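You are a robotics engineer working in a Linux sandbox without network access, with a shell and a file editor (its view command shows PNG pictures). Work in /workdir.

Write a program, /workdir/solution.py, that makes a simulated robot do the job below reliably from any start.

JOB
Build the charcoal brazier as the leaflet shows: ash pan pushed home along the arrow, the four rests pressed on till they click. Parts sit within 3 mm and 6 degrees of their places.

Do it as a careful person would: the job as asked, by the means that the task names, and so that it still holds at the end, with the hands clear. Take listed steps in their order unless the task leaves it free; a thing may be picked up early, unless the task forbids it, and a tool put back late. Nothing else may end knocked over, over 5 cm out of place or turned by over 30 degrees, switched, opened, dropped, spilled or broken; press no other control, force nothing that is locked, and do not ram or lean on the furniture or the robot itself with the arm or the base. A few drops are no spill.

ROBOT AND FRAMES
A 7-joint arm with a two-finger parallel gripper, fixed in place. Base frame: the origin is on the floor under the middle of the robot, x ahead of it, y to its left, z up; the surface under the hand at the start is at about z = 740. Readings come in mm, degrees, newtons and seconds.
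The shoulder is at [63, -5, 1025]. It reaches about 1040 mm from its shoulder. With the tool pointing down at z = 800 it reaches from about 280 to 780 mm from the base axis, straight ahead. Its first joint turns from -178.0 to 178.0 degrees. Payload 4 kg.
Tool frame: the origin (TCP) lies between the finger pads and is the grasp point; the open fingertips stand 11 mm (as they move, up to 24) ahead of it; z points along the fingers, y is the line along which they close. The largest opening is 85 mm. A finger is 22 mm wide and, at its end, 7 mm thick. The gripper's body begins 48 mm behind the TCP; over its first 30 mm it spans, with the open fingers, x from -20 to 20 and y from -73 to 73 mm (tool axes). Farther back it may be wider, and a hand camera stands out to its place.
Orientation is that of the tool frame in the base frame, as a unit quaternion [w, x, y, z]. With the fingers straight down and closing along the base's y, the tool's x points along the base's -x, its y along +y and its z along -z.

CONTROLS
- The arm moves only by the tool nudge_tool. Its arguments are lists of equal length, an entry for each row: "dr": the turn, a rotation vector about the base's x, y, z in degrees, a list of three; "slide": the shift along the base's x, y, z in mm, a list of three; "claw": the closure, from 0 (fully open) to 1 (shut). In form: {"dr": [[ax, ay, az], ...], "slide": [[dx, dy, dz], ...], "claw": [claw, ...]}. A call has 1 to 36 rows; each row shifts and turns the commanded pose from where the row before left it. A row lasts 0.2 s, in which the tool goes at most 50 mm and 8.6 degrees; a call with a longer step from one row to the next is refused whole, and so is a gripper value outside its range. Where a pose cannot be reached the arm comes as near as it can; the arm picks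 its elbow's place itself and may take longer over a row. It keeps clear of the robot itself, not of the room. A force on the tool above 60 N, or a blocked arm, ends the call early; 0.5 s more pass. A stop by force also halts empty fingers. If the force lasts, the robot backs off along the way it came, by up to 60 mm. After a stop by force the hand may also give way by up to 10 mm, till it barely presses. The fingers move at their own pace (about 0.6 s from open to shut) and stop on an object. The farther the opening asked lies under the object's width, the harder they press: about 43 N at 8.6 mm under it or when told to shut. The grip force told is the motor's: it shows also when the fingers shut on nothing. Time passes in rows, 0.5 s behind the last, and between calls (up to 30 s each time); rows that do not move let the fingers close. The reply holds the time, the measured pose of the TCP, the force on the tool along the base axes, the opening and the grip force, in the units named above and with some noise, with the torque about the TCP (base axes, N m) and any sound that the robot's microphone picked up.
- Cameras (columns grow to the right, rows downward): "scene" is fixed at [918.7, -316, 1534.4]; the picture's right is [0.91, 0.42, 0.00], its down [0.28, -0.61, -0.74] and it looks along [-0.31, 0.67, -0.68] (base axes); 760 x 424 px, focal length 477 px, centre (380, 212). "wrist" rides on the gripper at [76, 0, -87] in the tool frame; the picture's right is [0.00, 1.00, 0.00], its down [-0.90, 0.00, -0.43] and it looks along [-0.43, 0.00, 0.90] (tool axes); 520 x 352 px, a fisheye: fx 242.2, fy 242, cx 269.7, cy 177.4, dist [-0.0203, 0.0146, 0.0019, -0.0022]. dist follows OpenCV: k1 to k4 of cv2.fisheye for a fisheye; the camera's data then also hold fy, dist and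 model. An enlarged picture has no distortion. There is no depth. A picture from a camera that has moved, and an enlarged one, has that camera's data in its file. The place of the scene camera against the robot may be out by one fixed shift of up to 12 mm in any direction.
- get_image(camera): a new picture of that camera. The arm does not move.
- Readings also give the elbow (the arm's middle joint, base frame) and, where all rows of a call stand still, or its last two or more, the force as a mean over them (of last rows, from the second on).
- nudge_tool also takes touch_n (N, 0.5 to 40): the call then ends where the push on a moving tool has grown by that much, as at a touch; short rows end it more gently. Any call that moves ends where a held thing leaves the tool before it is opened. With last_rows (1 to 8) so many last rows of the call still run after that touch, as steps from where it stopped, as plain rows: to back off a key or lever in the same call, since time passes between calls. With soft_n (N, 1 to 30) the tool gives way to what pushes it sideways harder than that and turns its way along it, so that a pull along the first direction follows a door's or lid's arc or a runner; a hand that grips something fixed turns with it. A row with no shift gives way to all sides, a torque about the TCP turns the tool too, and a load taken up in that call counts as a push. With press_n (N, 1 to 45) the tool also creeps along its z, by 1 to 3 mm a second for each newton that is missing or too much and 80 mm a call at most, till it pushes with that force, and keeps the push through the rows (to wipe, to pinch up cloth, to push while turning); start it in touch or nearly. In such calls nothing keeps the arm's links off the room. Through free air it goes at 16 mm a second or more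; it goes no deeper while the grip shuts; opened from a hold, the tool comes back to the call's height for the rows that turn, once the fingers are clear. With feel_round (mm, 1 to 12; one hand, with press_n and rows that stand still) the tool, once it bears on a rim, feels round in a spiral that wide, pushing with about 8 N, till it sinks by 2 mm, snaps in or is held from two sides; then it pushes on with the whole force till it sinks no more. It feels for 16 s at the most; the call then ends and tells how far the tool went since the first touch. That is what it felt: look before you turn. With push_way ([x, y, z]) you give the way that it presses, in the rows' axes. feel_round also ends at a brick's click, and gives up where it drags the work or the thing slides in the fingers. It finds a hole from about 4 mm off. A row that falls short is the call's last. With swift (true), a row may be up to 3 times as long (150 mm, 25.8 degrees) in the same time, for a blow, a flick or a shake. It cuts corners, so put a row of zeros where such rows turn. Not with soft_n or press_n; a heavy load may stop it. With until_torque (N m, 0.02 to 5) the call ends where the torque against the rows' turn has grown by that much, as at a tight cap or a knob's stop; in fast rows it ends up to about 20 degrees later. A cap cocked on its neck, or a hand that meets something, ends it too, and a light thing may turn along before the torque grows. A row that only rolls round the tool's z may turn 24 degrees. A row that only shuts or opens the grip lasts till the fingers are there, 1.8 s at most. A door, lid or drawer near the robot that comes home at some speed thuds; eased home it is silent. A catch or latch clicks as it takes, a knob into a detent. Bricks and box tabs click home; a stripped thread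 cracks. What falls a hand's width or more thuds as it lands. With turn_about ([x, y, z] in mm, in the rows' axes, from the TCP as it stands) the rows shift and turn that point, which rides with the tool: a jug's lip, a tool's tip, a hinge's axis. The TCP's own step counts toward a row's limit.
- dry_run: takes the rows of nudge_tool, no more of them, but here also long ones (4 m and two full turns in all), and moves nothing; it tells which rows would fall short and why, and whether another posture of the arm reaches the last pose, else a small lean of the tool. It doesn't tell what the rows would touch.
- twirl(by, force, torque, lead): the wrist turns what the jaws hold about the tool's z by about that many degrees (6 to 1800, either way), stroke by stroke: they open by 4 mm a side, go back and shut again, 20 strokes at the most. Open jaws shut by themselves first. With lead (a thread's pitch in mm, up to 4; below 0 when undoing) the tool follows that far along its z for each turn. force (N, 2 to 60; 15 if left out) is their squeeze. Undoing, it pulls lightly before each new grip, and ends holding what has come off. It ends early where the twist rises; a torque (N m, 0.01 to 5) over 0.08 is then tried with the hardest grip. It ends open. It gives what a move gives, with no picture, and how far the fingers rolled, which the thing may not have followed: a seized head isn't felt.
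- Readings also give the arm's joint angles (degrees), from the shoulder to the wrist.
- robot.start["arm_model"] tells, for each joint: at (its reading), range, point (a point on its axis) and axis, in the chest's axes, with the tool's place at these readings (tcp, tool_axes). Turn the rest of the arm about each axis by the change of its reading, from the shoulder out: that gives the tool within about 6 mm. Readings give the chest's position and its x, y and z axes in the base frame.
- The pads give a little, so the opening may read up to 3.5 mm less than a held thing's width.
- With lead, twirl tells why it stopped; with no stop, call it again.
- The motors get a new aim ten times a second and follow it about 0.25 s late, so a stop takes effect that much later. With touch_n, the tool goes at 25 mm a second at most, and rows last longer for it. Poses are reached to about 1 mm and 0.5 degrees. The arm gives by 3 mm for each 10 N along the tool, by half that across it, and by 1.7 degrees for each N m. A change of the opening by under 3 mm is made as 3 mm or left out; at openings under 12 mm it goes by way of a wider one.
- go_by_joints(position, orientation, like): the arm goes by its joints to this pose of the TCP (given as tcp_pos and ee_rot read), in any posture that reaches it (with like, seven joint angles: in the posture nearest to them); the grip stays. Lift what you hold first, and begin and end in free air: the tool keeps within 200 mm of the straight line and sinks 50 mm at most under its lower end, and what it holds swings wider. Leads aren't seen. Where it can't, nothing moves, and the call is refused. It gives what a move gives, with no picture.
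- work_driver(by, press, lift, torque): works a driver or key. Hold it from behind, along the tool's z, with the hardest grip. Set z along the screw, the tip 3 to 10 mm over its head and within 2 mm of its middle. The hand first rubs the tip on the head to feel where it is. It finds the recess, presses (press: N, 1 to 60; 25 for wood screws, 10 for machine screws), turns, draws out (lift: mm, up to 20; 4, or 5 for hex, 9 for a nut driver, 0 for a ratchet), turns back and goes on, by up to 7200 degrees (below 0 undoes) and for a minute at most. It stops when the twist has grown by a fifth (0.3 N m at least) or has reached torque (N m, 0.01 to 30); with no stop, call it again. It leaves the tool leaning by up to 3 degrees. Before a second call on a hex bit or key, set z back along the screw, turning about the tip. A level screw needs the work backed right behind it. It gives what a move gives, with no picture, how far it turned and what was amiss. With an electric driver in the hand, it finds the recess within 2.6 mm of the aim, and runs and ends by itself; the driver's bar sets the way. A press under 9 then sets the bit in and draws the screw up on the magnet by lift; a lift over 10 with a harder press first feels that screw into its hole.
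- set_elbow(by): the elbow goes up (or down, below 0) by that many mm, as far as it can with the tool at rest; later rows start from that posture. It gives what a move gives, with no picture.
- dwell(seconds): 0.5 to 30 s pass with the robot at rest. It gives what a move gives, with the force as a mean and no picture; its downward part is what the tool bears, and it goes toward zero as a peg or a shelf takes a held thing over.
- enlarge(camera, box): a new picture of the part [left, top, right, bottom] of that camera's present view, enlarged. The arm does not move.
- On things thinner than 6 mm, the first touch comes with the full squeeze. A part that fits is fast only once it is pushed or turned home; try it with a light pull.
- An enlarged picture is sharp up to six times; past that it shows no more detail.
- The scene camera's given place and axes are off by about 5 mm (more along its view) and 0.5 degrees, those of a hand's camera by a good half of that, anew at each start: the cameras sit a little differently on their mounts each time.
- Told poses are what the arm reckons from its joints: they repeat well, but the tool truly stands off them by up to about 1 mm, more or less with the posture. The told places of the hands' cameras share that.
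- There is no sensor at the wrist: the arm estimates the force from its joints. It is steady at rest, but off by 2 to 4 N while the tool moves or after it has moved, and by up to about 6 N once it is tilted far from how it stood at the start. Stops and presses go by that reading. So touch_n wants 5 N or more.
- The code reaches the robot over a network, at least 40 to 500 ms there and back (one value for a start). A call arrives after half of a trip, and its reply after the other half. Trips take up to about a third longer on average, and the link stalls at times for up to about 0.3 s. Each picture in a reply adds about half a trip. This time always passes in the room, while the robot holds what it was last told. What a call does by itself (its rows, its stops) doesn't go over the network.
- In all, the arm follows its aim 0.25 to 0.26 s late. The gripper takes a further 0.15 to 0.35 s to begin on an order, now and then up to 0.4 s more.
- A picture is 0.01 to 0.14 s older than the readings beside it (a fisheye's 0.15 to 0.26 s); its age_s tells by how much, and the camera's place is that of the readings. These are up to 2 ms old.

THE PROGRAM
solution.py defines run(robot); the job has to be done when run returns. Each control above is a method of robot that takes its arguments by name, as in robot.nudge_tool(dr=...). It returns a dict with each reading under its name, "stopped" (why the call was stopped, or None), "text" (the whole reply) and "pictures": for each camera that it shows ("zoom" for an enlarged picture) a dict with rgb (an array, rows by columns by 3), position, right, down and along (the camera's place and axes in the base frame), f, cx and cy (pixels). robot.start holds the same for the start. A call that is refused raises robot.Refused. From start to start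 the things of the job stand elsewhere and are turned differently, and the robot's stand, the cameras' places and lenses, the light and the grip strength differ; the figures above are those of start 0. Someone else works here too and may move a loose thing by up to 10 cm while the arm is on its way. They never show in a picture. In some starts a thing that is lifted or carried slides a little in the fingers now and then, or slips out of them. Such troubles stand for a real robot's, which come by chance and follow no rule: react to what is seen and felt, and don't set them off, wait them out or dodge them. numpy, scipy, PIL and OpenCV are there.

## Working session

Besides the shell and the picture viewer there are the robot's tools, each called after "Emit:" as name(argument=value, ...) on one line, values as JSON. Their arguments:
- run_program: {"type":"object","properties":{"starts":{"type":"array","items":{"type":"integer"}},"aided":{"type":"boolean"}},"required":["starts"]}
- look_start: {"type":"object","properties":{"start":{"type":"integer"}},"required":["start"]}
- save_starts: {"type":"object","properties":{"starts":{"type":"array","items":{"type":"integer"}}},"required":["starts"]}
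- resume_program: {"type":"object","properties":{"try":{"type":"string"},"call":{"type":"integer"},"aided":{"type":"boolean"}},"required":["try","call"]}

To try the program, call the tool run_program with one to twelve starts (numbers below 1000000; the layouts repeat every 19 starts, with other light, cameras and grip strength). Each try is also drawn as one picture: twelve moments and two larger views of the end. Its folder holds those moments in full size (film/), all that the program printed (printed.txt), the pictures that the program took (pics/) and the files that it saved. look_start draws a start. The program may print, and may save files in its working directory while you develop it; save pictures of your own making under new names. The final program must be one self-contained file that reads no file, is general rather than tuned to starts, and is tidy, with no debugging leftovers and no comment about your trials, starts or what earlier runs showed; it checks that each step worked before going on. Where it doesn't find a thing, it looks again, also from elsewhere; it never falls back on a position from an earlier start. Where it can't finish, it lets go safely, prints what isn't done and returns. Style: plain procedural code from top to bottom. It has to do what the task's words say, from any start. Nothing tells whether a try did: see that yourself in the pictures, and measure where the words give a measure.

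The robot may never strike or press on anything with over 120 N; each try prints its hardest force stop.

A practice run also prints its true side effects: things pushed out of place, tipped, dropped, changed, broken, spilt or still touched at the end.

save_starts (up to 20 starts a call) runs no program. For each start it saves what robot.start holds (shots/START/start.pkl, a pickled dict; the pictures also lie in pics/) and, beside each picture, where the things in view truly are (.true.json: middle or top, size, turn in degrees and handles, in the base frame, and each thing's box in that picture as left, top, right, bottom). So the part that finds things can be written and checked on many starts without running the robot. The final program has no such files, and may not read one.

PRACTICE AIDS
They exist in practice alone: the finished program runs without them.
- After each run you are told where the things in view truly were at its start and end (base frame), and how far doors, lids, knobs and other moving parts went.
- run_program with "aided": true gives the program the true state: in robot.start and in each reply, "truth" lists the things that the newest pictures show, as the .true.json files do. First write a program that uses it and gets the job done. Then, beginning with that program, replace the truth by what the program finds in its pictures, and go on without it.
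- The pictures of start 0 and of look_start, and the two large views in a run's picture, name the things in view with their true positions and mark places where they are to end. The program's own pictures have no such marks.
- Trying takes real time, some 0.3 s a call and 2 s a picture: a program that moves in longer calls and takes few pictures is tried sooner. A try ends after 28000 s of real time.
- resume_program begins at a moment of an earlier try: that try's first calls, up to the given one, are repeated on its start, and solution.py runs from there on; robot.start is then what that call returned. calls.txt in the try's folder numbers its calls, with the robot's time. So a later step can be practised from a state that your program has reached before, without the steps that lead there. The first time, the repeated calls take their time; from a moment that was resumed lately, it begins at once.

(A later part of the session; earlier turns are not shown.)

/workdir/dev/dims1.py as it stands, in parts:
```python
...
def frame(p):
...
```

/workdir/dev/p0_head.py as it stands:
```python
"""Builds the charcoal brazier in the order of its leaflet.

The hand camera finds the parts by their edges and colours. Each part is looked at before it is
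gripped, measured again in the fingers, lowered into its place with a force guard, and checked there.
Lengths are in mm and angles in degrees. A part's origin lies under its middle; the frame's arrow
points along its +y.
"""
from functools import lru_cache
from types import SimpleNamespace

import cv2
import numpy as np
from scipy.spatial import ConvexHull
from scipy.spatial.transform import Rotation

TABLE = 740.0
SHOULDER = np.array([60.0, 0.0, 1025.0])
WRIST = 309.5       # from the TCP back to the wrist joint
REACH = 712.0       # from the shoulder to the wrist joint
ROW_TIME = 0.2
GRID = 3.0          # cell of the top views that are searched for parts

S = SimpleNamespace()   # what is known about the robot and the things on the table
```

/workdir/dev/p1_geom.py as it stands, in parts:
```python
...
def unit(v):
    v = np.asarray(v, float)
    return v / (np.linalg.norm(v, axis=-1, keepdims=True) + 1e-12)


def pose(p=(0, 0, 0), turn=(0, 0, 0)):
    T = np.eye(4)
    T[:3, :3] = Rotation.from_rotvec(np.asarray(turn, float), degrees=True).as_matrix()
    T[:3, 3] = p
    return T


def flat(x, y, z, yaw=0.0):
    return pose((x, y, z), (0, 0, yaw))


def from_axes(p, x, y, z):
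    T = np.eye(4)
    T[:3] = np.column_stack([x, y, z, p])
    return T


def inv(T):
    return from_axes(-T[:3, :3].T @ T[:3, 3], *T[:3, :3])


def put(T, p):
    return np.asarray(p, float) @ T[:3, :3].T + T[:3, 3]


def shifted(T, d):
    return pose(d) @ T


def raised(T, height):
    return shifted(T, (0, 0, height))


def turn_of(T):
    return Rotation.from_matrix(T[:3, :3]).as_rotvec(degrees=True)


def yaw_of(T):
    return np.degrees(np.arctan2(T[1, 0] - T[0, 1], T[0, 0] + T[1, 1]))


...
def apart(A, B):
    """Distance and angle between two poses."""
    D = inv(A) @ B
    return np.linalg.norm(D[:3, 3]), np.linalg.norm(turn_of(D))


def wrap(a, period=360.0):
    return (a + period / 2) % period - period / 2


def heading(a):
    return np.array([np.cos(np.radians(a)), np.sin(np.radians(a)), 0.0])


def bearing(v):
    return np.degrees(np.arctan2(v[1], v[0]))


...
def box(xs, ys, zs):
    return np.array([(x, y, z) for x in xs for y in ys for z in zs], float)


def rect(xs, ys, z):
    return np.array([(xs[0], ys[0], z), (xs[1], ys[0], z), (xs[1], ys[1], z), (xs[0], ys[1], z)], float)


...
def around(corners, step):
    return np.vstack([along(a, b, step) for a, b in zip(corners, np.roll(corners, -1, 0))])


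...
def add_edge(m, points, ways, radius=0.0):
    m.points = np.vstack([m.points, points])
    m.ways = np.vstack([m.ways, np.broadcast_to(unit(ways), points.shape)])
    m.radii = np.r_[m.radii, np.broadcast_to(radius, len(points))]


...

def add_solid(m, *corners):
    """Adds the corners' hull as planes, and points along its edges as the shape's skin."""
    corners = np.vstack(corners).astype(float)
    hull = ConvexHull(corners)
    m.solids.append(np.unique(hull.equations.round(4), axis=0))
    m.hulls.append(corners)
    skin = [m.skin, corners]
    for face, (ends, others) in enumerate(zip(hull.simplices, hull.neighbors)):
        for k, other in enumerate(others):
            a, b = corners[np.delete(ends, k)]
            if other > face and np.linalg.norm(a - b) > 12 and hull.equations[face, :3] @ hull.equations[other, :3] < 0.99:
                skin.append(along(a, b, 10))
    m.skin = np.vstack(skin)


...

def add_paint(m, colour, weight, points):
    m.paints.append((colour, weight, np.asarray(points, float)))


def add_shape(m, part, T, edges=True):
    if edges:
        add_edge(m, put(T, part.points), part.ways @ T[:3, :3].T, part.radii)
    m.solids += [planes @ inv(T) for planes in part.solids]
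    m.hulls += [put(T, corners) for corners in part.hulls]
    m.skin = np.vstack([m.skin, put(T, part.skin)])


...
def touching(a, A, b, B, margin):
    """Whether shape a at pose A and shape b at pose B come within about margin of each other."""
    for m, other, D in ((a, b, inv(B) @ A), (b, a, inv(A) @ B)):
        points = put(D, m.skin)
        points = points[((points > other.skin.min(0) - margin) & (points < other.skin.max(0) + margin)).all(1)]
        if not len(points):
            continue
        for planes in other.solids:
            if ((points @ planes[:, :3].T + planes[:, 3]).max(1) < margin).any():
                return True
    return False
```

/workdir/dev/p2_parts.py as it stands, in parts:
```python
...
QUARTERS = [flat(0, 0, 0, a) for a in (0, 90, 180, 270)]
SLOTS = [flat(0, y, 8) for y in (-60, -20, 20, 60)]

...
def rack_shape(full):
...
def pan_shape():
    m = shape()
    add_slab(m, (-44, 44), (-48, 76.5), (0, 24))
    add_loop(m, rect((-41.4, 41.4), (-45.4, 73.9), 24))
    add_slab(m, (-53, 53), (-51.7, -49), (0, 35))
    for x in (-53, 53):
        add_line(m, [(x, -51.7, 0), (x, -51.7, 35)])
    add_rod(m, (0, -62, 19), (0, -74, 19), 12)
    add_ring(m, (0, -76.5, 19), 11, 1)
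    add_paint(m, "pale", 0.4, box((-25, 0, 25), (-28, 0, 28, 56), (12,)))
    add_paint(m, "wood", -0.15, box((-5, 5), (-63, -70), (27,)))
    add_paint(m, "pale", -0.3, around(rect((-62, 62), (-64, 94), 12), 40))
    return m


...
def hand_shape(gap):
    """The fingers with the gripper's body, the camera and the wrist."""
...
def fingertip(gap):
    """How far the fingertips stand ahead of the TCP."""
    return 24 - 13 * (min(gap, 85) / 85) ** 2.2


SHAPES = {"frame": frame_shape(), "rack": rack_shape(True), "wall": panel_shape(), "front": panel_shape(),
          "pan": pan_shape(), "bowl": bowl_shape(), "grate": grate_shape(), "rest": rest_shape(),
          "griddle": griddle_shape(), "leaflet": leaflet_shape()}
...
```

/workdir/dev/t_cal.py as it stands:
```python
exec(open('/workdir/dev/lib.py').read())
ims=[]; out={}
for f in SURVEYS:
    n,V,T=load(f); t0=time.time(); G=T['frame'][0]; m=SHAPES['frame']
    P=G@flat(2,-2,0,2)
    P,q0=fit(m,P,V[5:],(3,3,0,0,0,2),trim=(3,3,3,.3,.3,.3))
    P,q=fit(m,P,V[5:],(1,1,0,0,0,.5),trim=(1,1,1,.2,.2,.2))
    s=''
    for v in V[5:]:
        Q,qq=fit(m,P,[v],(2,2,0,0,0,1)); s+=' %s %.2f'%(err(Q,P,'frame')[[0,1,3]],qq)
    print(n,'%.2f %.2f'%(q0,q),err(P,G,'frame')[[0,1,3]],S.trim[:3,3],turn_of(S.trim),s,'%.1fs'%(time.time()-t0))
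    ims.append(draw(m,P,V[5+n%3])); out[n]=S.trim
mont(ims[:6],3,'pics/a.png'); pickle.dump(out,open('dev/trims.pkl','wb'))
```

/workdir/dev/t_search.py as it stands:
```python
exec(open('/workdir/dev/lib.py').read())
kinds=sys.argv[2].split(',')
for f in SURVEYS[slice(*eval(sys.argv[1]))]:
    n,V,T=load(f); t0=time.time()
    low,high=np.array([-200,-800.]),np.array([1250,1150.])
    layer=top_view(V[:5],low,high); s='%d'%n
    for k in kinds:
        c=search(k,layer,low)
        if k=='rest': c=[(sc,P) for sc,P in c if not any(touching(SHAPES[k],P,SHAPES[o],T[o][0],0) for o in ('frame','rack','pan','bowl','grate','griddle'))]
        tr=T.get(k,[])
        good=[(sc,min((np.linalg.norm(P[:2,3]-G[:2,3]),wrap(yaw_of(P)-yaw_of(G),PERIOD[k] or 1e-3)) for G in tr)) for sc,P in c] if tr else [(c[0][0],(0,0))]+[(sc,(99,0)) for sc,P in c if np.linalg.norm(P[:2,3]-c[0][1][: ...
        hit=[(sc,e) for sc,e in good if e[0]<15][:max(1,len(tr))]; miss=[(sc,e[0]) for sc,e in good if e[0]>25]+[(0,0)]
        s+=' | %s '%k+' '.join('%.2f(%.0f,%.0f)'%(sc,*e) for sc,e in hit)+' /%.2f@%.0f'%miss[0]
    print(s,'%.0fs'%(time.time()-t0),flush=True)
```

View /workdir/pics/a.png

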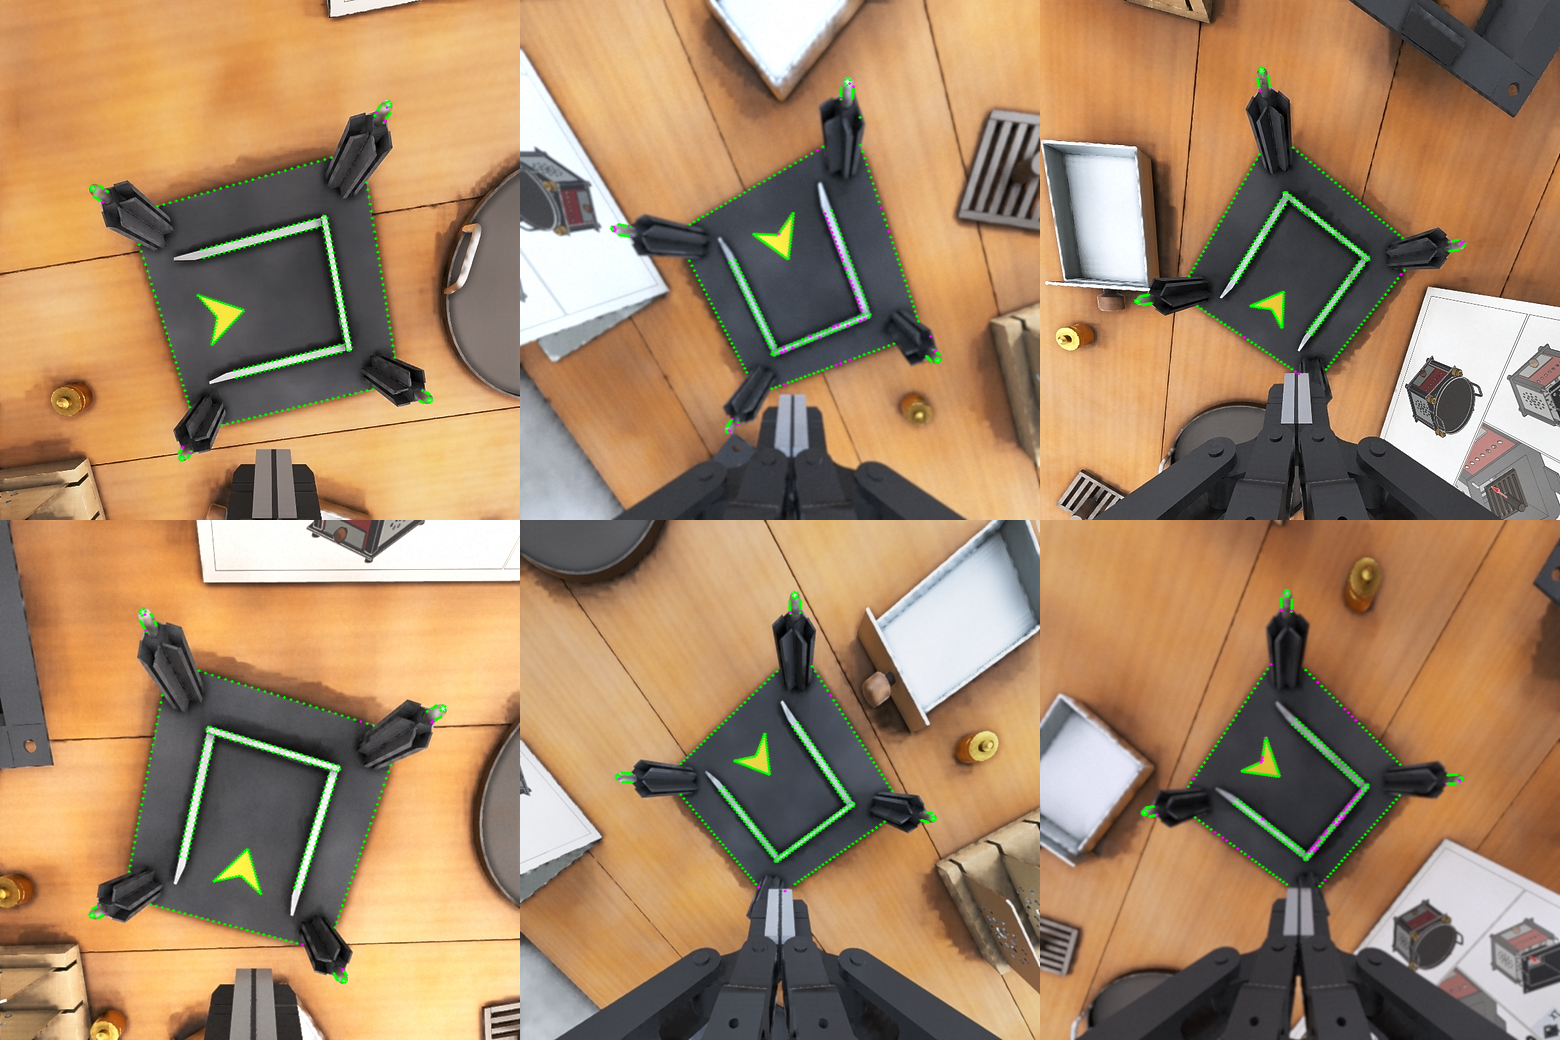

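```bash
cd /workdir
python3 - <<'E'
s=open('/workdir/dev/p2_parts.py').read()
s=s.replace('''"rack": rack_shape(True),''','''"rack": rack_shape(False),''')
s=s.rstrip()+'''

# The leaflet's steps: each part with its place on the frame.
STEPS = [("wall", flat(0, 75, 18)), ("wall", flat(-75, 0, 18, 90)), ("wall", flat(75, 0, 18, 90)),
         ("front", flat(0, -75, 18)), ("pan", flat(0, -27, 18)), ("bowl", flat(0, 0, 60)), ("grate", flat(0, 0, 63)),
         *[("rest", R @ flat(75, 75, 112)) for R in QUARTERS], ("griddle", flat(0, 0, 134))]
# The pan is carried from the first of these places to the last, and pushed from there by its knob.
PAN_WAY = [flat(0, y, 21) for y in (-162, -120, -80)]


def tool_at(p, yaw, lean=0.0):
    """Tool pose with the camera's side towards yaw and the fingers down, leaning towards that side."""
    return flat(*p, yaw) @ pose(turn=(0, -lean, 0)) @ np.diag([1.0, -1.0, -1.0, 1.0])


def pinches(p, floor, yaws, width, opening, copies=QUARTERS[:1], leans=LEANS, lifts=True, roll=0.0):
    """Grips round the point p of a part, with the fingertips no lower than floor."""
    grips = []
    for R, yaw, lean in product(copies, yaws, leans):
        cos, sin, _ = heading(abs(lean))
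        depth = (p[2] - floor - 11 * sin) / cos - fingertip(width)
        T = R @ pose(p, (0, roll, 0)) @ tool_at((0, 0, 0), yaw, lean) @ pose((0, 0, depth))
        grips.append(SimpleNamespace(pose=T, width=width, opening=opening, lean=abs(lean), lifts=lifts,
                                     cost=(lean / 16) ** 2 + 0.4 * (lean < 0)))
    return grips


ANY_WAY = range(0, 360, 30)
GRIPS = {"frame": pinches((75, 71, 97), 85, (0, 180), 20, 44, QUARTERS, lifts=False)
                  + pinches((71, 75, 97), 85, (90, 270), 20, 44, QUARTERS, lifts=False),
         "wall": pinches((0, 0, 75), 60, (0, 180), 2, 22),
         "front": pinches((0, 0, 75), 60, (0, 180), 2, 22),
         "pan": pinches((42.7, -14, 16), 6.5, (90, 270), 3, 22) + pinches((-42.7, -14, 16), 6.5, (90, 270), 3, 22),
         "bowl": pinches((86, 0, 62), 54, (90, 270), 4, 24, QUARTERS[::2])
                 + pinches((86, 0, 62), 54, (0, 180), 44, 62, QUARTERS[::2], (*LEANS, 46, -46), False),
         "grate": pinches((0, 0, 20), 9, ANY_WAY, 16, 38),
         "rest": pinches((0, 0, 13), 3.5, ANY_WAY, 26, 44),
         "griddle": pinches((95.4, 16, 27), 14.5, (90, 270), 6, 26, QUARTERS[::2], roll=6)
                    + pinches((95.4, -16, 27), 14.5, (90, 270), 6, 26, QUARTERS[::2], roll=6)
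                    + pinches((95.4, 0, 27), 15, (0, 180), 50, 68, QUARTERS[::2], (*LEANS, 46, -46), False)}
# Poses of the shut fingers against the pan's knob.
PUSHES = [tool_at((0, -76.5, 17), 90 * side, lean * side) @ pose((-11 * side, 0, -24))
          for lean in (12, 24, 3) for side in (1, -1)]


'''
s=s.replace('''SLOTS = [flat''','''LEANS = (0, 12, -12, 24, -24, 36, -36)
SLOTS = [flat''')
s=s.replace('''    add_paint(m, "pale", -0.3, around(rect((-62, 62), (-64, 94), 12), 40))
''','''    add_paint(m, "pale", -0.3, around(rect((-62, 62), (-64, 94), 12), 40))
    add_paint(m, 90, 0.2, box((-12, 12), (-62, -67, -72), (19,)))
''')
s=s.replace('''def add_paint''','''def add_paint''')
open('/workdir/dev/p2_parts.py','w').write(s)
s=open('/workdir/dev/p0_head.py').read()
s=s.replace("from types import","from itertools import product\nfrom types import").rstrip()+'''


class Trouble(Exception):
    """A step has not gone as planned."""


'''
open('/workdir/dev/p0_head.py','w').write(s)
s=open('/workdir/dev/p1_geom.py').read()
s=s.replace('''def add_paint(m, colour, weight, points):
    m.paints.append((colour, weight, np.asarray(points, float)))''','''def add_paint(m, what, weight, points):
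    """Marks points that show a colour (or, for a number, an edge at that angle); a weight below 0 means they don't."""
    m.paints.append((what, weight, np.asarray(points, float)))''')
s=s.replace('''    m.skin = np.vstack(skin)
''','''    add_skin(m, np.vstack(skin))
''').replace("skin = [m.skin, corners]","skin = [corners]").replace('''    m.skin = np.vstack([m.skin, put(T, part.skin)])
''','''    add_skin(m, put(T, part.skin))
''').replace('''def add_solid(''','''def add_skin(m, points):
    m.skin = np.vstack([m.skin, points])
    m.low, m.high = m.skin.min(0), m.skin.max(0)
    m.bounds = box(*zip(m.low, m.high))


def add_solid(''')
a=s.index('    for m, other, D in ((a')
s=s[:a]+'''    pairs = (a, b, inv(B) @ A), (b, a, inv(A) @ B)
    for m, other, D in pairs:
        bounds = put(D, m.bounds)
        if (bounds.min(0) > other.high + margin).any() or (bounds.max(0) < other.low - margin).any():
            return False
    for m, other, D in pairs:
        points = put(D, m.skin)
        points = points[((points > other.low - margin) & (points < other.high + margin)).all(1)]
        if len(points) and any(((points @ planes[:, :3].T + planes[:, 3]).max(1) < margin).any() for planes in other.solids):
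            return True
    return False


'''
s=s.replace('''def add_shape(m, part, T, edges=True):
    if edges:
        add_edge(m, put(T, part.points), part.ways @ T[:3, :3].T, part.radii)
''','''def add_shape(m, part, T):
    add_edge(m, put(T, part.points), part.ways @ T[:3, :3].T, part.radii)
''').replace('''    return from_axes(-T[:3, :3].T @ T[:3, 3], *T[:3, :3])''','''    return np.linalg.inv(T)''').replace('''def shifted(T, d):
    return pose(d) @ T
''','''def shifted(T, d):
    T = T.copy()
    T[:3, 3] += d
    return T
''')
open('/workdir/dev/p1_geom.py','w').write(s)
E
cp dev/p4_motion.py dev/old_motion.py
cat > dev/p4_motion.py <<'E'
# ---------------------------------------------------------------- what the arm can reach, and what is in its way

def polar(T):
    """Azimuth and radius round the arm's base, height, the hand's twist against the azimuth, and its lean."""
    out = T[:3, 3] - SHOULDER
    upright = T @ np.diag([1.0, -1.0, -1.0, 1.0])
    yaw = yaw_of(upright)
    lean = turn_of(flat(0, 0, 0, -yaw) @ upright)
    return np.array([bearing(out), np.hypot(*out[:2]), T[2, 3], wrap(yaw - bearing(out)), *lean[:2]])


def unpolar(v):
    p = SHOULDER + v[1] * heading(v[0])
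    return flat(p[0], p[1], v[2], v[0] + v[3]) @ pose(turn=(v[4], v[5], 0)) @ np.diag([1.0, -1.0, -1.0, 1.0])


def stretch(T):
    """How far the wrist is from the shoulder at a tool pose; infinite where the arm can't take that pose."""
    x, y, z = T[:3, 3] - WRIST * T[:3, 2] - SHOULDER
    out, span = np.hypot(x, y), np.sqrt(x * x + y * y + z * z)
    if not 290 < span < REACH or out < 180 or np.hypot(*(T[:2, 3] - SHOULDER[:2])) < 225:
        return np.inf
    pitch = np.arctan2(z, out) - np.arccos((span ** 2 + FOREARM ** 2 - UPPER_ARM ** 2) / (2 * span * FOREARM))
    forearm = np.array([x / out * np.cos(pitch), y / out * np.cos(pitch), np.sin(pitch)])
    return span if forearm @ T[:3, 2] > np.cos(np.radians(114)) else np.inf


def strain(tools):
    """How awkward some tool poses are; infinite if one is out of reach or twists the wrist too far."""
    span = max(stretch(T) for T in tools)
    if span > REACH:
        return np.inf
    twist = max(abs(wrap(bearing(T[:, 0] + np.cross(T[:3, 2], T[:3, 1]).tolist().__add__([0]) * np.array(0)) - 0)) for T in tools)
    return twist
E
python3 - <<'E'
s=open('/workdir/dev/p4_motion.py').read()
s=s[:s.index('def strain(tools)')]+'''def strain(tools):
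    """How awkward some tool poses are; infinite if one is out of reach or twists the wrist too far."""
    span = max(stretch(T) for T in tools)
    twist = max(abs(wrap(bearing(T[:, 1]) + 90 - bearing(T[:3, 3] - WRIST * T[:3, 2] - SHOULDER))) for T in tools)
    return np.inf if span > REACH or twist > 155 else 1.5 * max(0, span - 680) / 30 + (twist / 130) ** 4


def others(*left_out):
    return [t for t in S.things if t is not S.held and not any(t is u for u in left_out)]


def in_the_way(m, poses, things, margin):
    """The things that a shape comes too near at any of the poses."""
    return [t for t in things if any(touching(m, T, SHAPES[t.kind], t.pose, margin) for T in poses)]


def hand_fits(tools, opening, things):
    hand = hand_shape(opening)
    return all(put(T, hand.skin)[:, 2].min() > TABLE + 2 for T in tools) and not in_the_way(hand, tools, things, 3.5)


def load():
    """The hand and what it holds, as shapes with their poses in the tool's axes."""
    return [(hand_shape(round(S.gap)), np.eye(4))] + ([(SHAPES[S.held.kind], S.grip)] if S.held else [])


def headroom():
    """The height at which things are carried over all else but the leaflet."""
    return max([put(t.pose, SHAPES[t.kind].bounds)[:, 2].max() for t in others() if t.kind != "leaflet"] + [TABLE + 126]) + 20


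def overhead(T):
    lowest = min(put(T @ G, m.skin)[:, 2].min() for m, G in load())
    return raised(T, max(0, headroom() - lowest))


def tucked(T):
    """The nearest pose, further in or out, that is within reach and clear of the leaflet."""
    outward = heading(bearing(T[:3, 3] - SHOULDER))
    tall = [t for t in S.things if t.kind == "leaflet"]
    for d in sorted(range(-400, 150, 8), key=abs):
        U = shifted(T, d * outward)
        if stretch(U) < np.inf and not any(in_the_way(m, [U @ G], tall, 12) for m, G in load()):
            return U
    return T


# ---------------------------------------------------------------- moving the arm

def note(reply):
    w, x, y, z = reply["ee_rot"]
    S.reply = reply
    S.tool = pose(reply["tcp_pos"], Rotation.from_quat([x, y, z, w]).as_rotvec(degrees=True))
    S.gap = reply["finger_gap"]
    S.clicked = S.clicked or "snap" in str(reply.get("heard"))


def between(A, B, t):
    T = pose(turn=t * turn_of(B @ inv(A))) @ A
    T[:3, 3] = A[:3, 3] + t * (B[:3, 3] - A[:3, 3])
    return T


def follow(path, speed=200.0, **options):
    """Moves the tool through the poses of path, easing in and out. Tells why it was stopped, if it was."""
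    path = [S.tool] + list(path)
    steps = [apart(A, B) for A, B in zip(path, path[1:])]
    clock = np.r_[0, np.cumsum([max(d / speed, a / 40, 1e-6) for d, a in steps])] / ROW_TIME
    calls = int(np.ceil(clock[-1] / 29))
    span = clock[-1] / calls
    easing = [0.3, 0.65] if speed > 60 and span > 2 else []
    pace = np.array(easing + [1.0] * int(np.ceil(span - 2 * sum(easing))) + easing[::-1])
    for call in range(calls):
        last, slide, dr = S.tool, [], []
        for t in span * (call + np.cumsum(pace) / pace.sum()):
            k = min(np.searchsorted(clock, t) - 1, len(steps) - 1)
            T = between(path[k], path[k + 1], (t - clock[k]) / (clock[k + 1] - clock[k]))
            d, w = T[:3, 3] - last[:3, 3], turn_of(T @ inv(last))
            share = 1 / max(1, np.linalg.norm(d) / 49, np.linalg.norm(w) / 8.4)
            slide.append((d * share).tolist())
            dr.append((w * share).tolist())
            last = between(last, T, share)
        note(S.robot.nudge_tool(dr=dr, slide=slide, claw=[S.claw] * len(dr), **options))
        if S.held and S.gap < S.width - min(3, S.width / 2):
            dropped()
        if S.reply["stopped"]:
            break
    return S.reply["stopped"]


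def dropped():
    thing, S.held = S.held, None
    thing.pose = flat(*(S.tool @ S.grip)[:2, 3], TABLE, yaw_of(S.tool @ S.grip)) if thing.state != "racked" else thing.pose
    raise Trouble(f"the {thing.kind} has left the fingers")


def move(path, speed=200.0):
    stopped = follow(path, speed)
    if stopped:
        raise Trouble(f"a move was stopped: {stopped}")


def aim(T):
    """Takes out what is left of the way to a pose."""
    for _ in range(3):
        distance, angle = apart(S.tool, T)
        if distance < 0.35 and angle < 0.15:
            return
        move([T], 60)
    if distance > 3 or angle > 2:
        raise Trouble("a pose was not reached")


def rise():
    """Goes straight up till the hand and what it holds are above the things on the table."""
    height = overhead(S.tool)[2, 3] - S.tool[2, 3]
    if height > 3:
        move([tucked(raised(S.tool, h)) for h in np.linspace(0, height, int(height / 25) + 2)[1:]], 150)


def travel(goal):
    """Takes the hand up, round the arm's base and down to a pose."""
    rise()
    top = overhead(goal)
    a, b = polar(S.tool), polar(top)
    wrist = S.reply["joint angles"][6]
    a[3] = wrist + wrap(a[3] - wrist)
    count = int(abs((b - a) / (5, 40, 40, 10, 10, 10)).max()) + 2
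    move([tucked(overhead(unpolar(a + (b - a) * t))) for t in np.linspace(0, 1, count)[1:]], 230)
    height = top[2, 3] - goal[2, 3]
    if height > 3 or apart(S.tool, goal)[0] > 6:
        move([tucked(raised(goal, h)) for h in np.linspace(height, 0, int(height / 25) + 2)[1:-1]] + [goal], 120)


def feel(goal, force=13.0, speed=25.0):
    """Moves straight to a pose unless something is met, and tells how far short of it the tool has ended."""
    way = unit(goal[:3, 3] - S.tool[:3, 3])
    follow([goal], speed, touch_n=force)
    return float((goal[:3, 3] - S.tool[:3, 3]) @ way)


def jaws(gap):
    S.claw = float(np.clip(1 - gap / 85, 0, 1))
    note(S.robot.nudge_tool(dr=[[0, 0, 0]], slide=[[0, 0, 0]], claw=[S.claw]))


'''
open('/workdir/dev/p4_motion.py','w').write(s)
s=open('/workdir/dev/p0_head.py').read()
s=s.replace("REACH = 712.0       # from the shoulder to the wrist joint","UPPER_ARM, FOREARM = 421.0, 314.0\nREACH = 712.0       # from the shoulder to the wrist joint")
open('/workdir/dev/p0_head.py','w').write(s)
E
python3 - <<'E'
exec(open('/workdir/dev/lib.py').read())
T=tool_at((500,100,800),37,20); print(bearing(T[:,1])+90, polar(T)[3]+polar(T)[0])
for p in PUSHES: print(put(p,[(11,0,24),(-11,0,24)]).ravel())
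print(len(hand_shape(22).skin),{k:(len(m.points),len(m.skin),len(m.solids)) for k,m in SHAPES.items()})
E
```

```text
36.99999999999999 37.0
[  0.   -76.5   17.    -0.   -98.02  12.43]
[  0.   -98.02  12.43   0.   -76.5   17.  ]
[  0.   -76.5   17.    -0.   -96.6    8.05]
[  0.   -96.6    8.05   0.   -76.5   17.  ]
[  0.   -76.5   17.    -0.   -98.47  15.85]
[  0.   -98.47  15.85   0.   -76.5   17.  ]
960 {'frame': (702, 776, 17), 'rack': (368, 144, 1), 'wall': (226, 100, 1), 'front': (226, 100, 1), 'pan': (468, 180, 3), 'bowl': (728, 716, 10), 'grate': (440, 104, 2), 'rest': (96, 48, 2), 'griddle': (396, 400, 7), 'leaflet': (178, 284, 1)}
```

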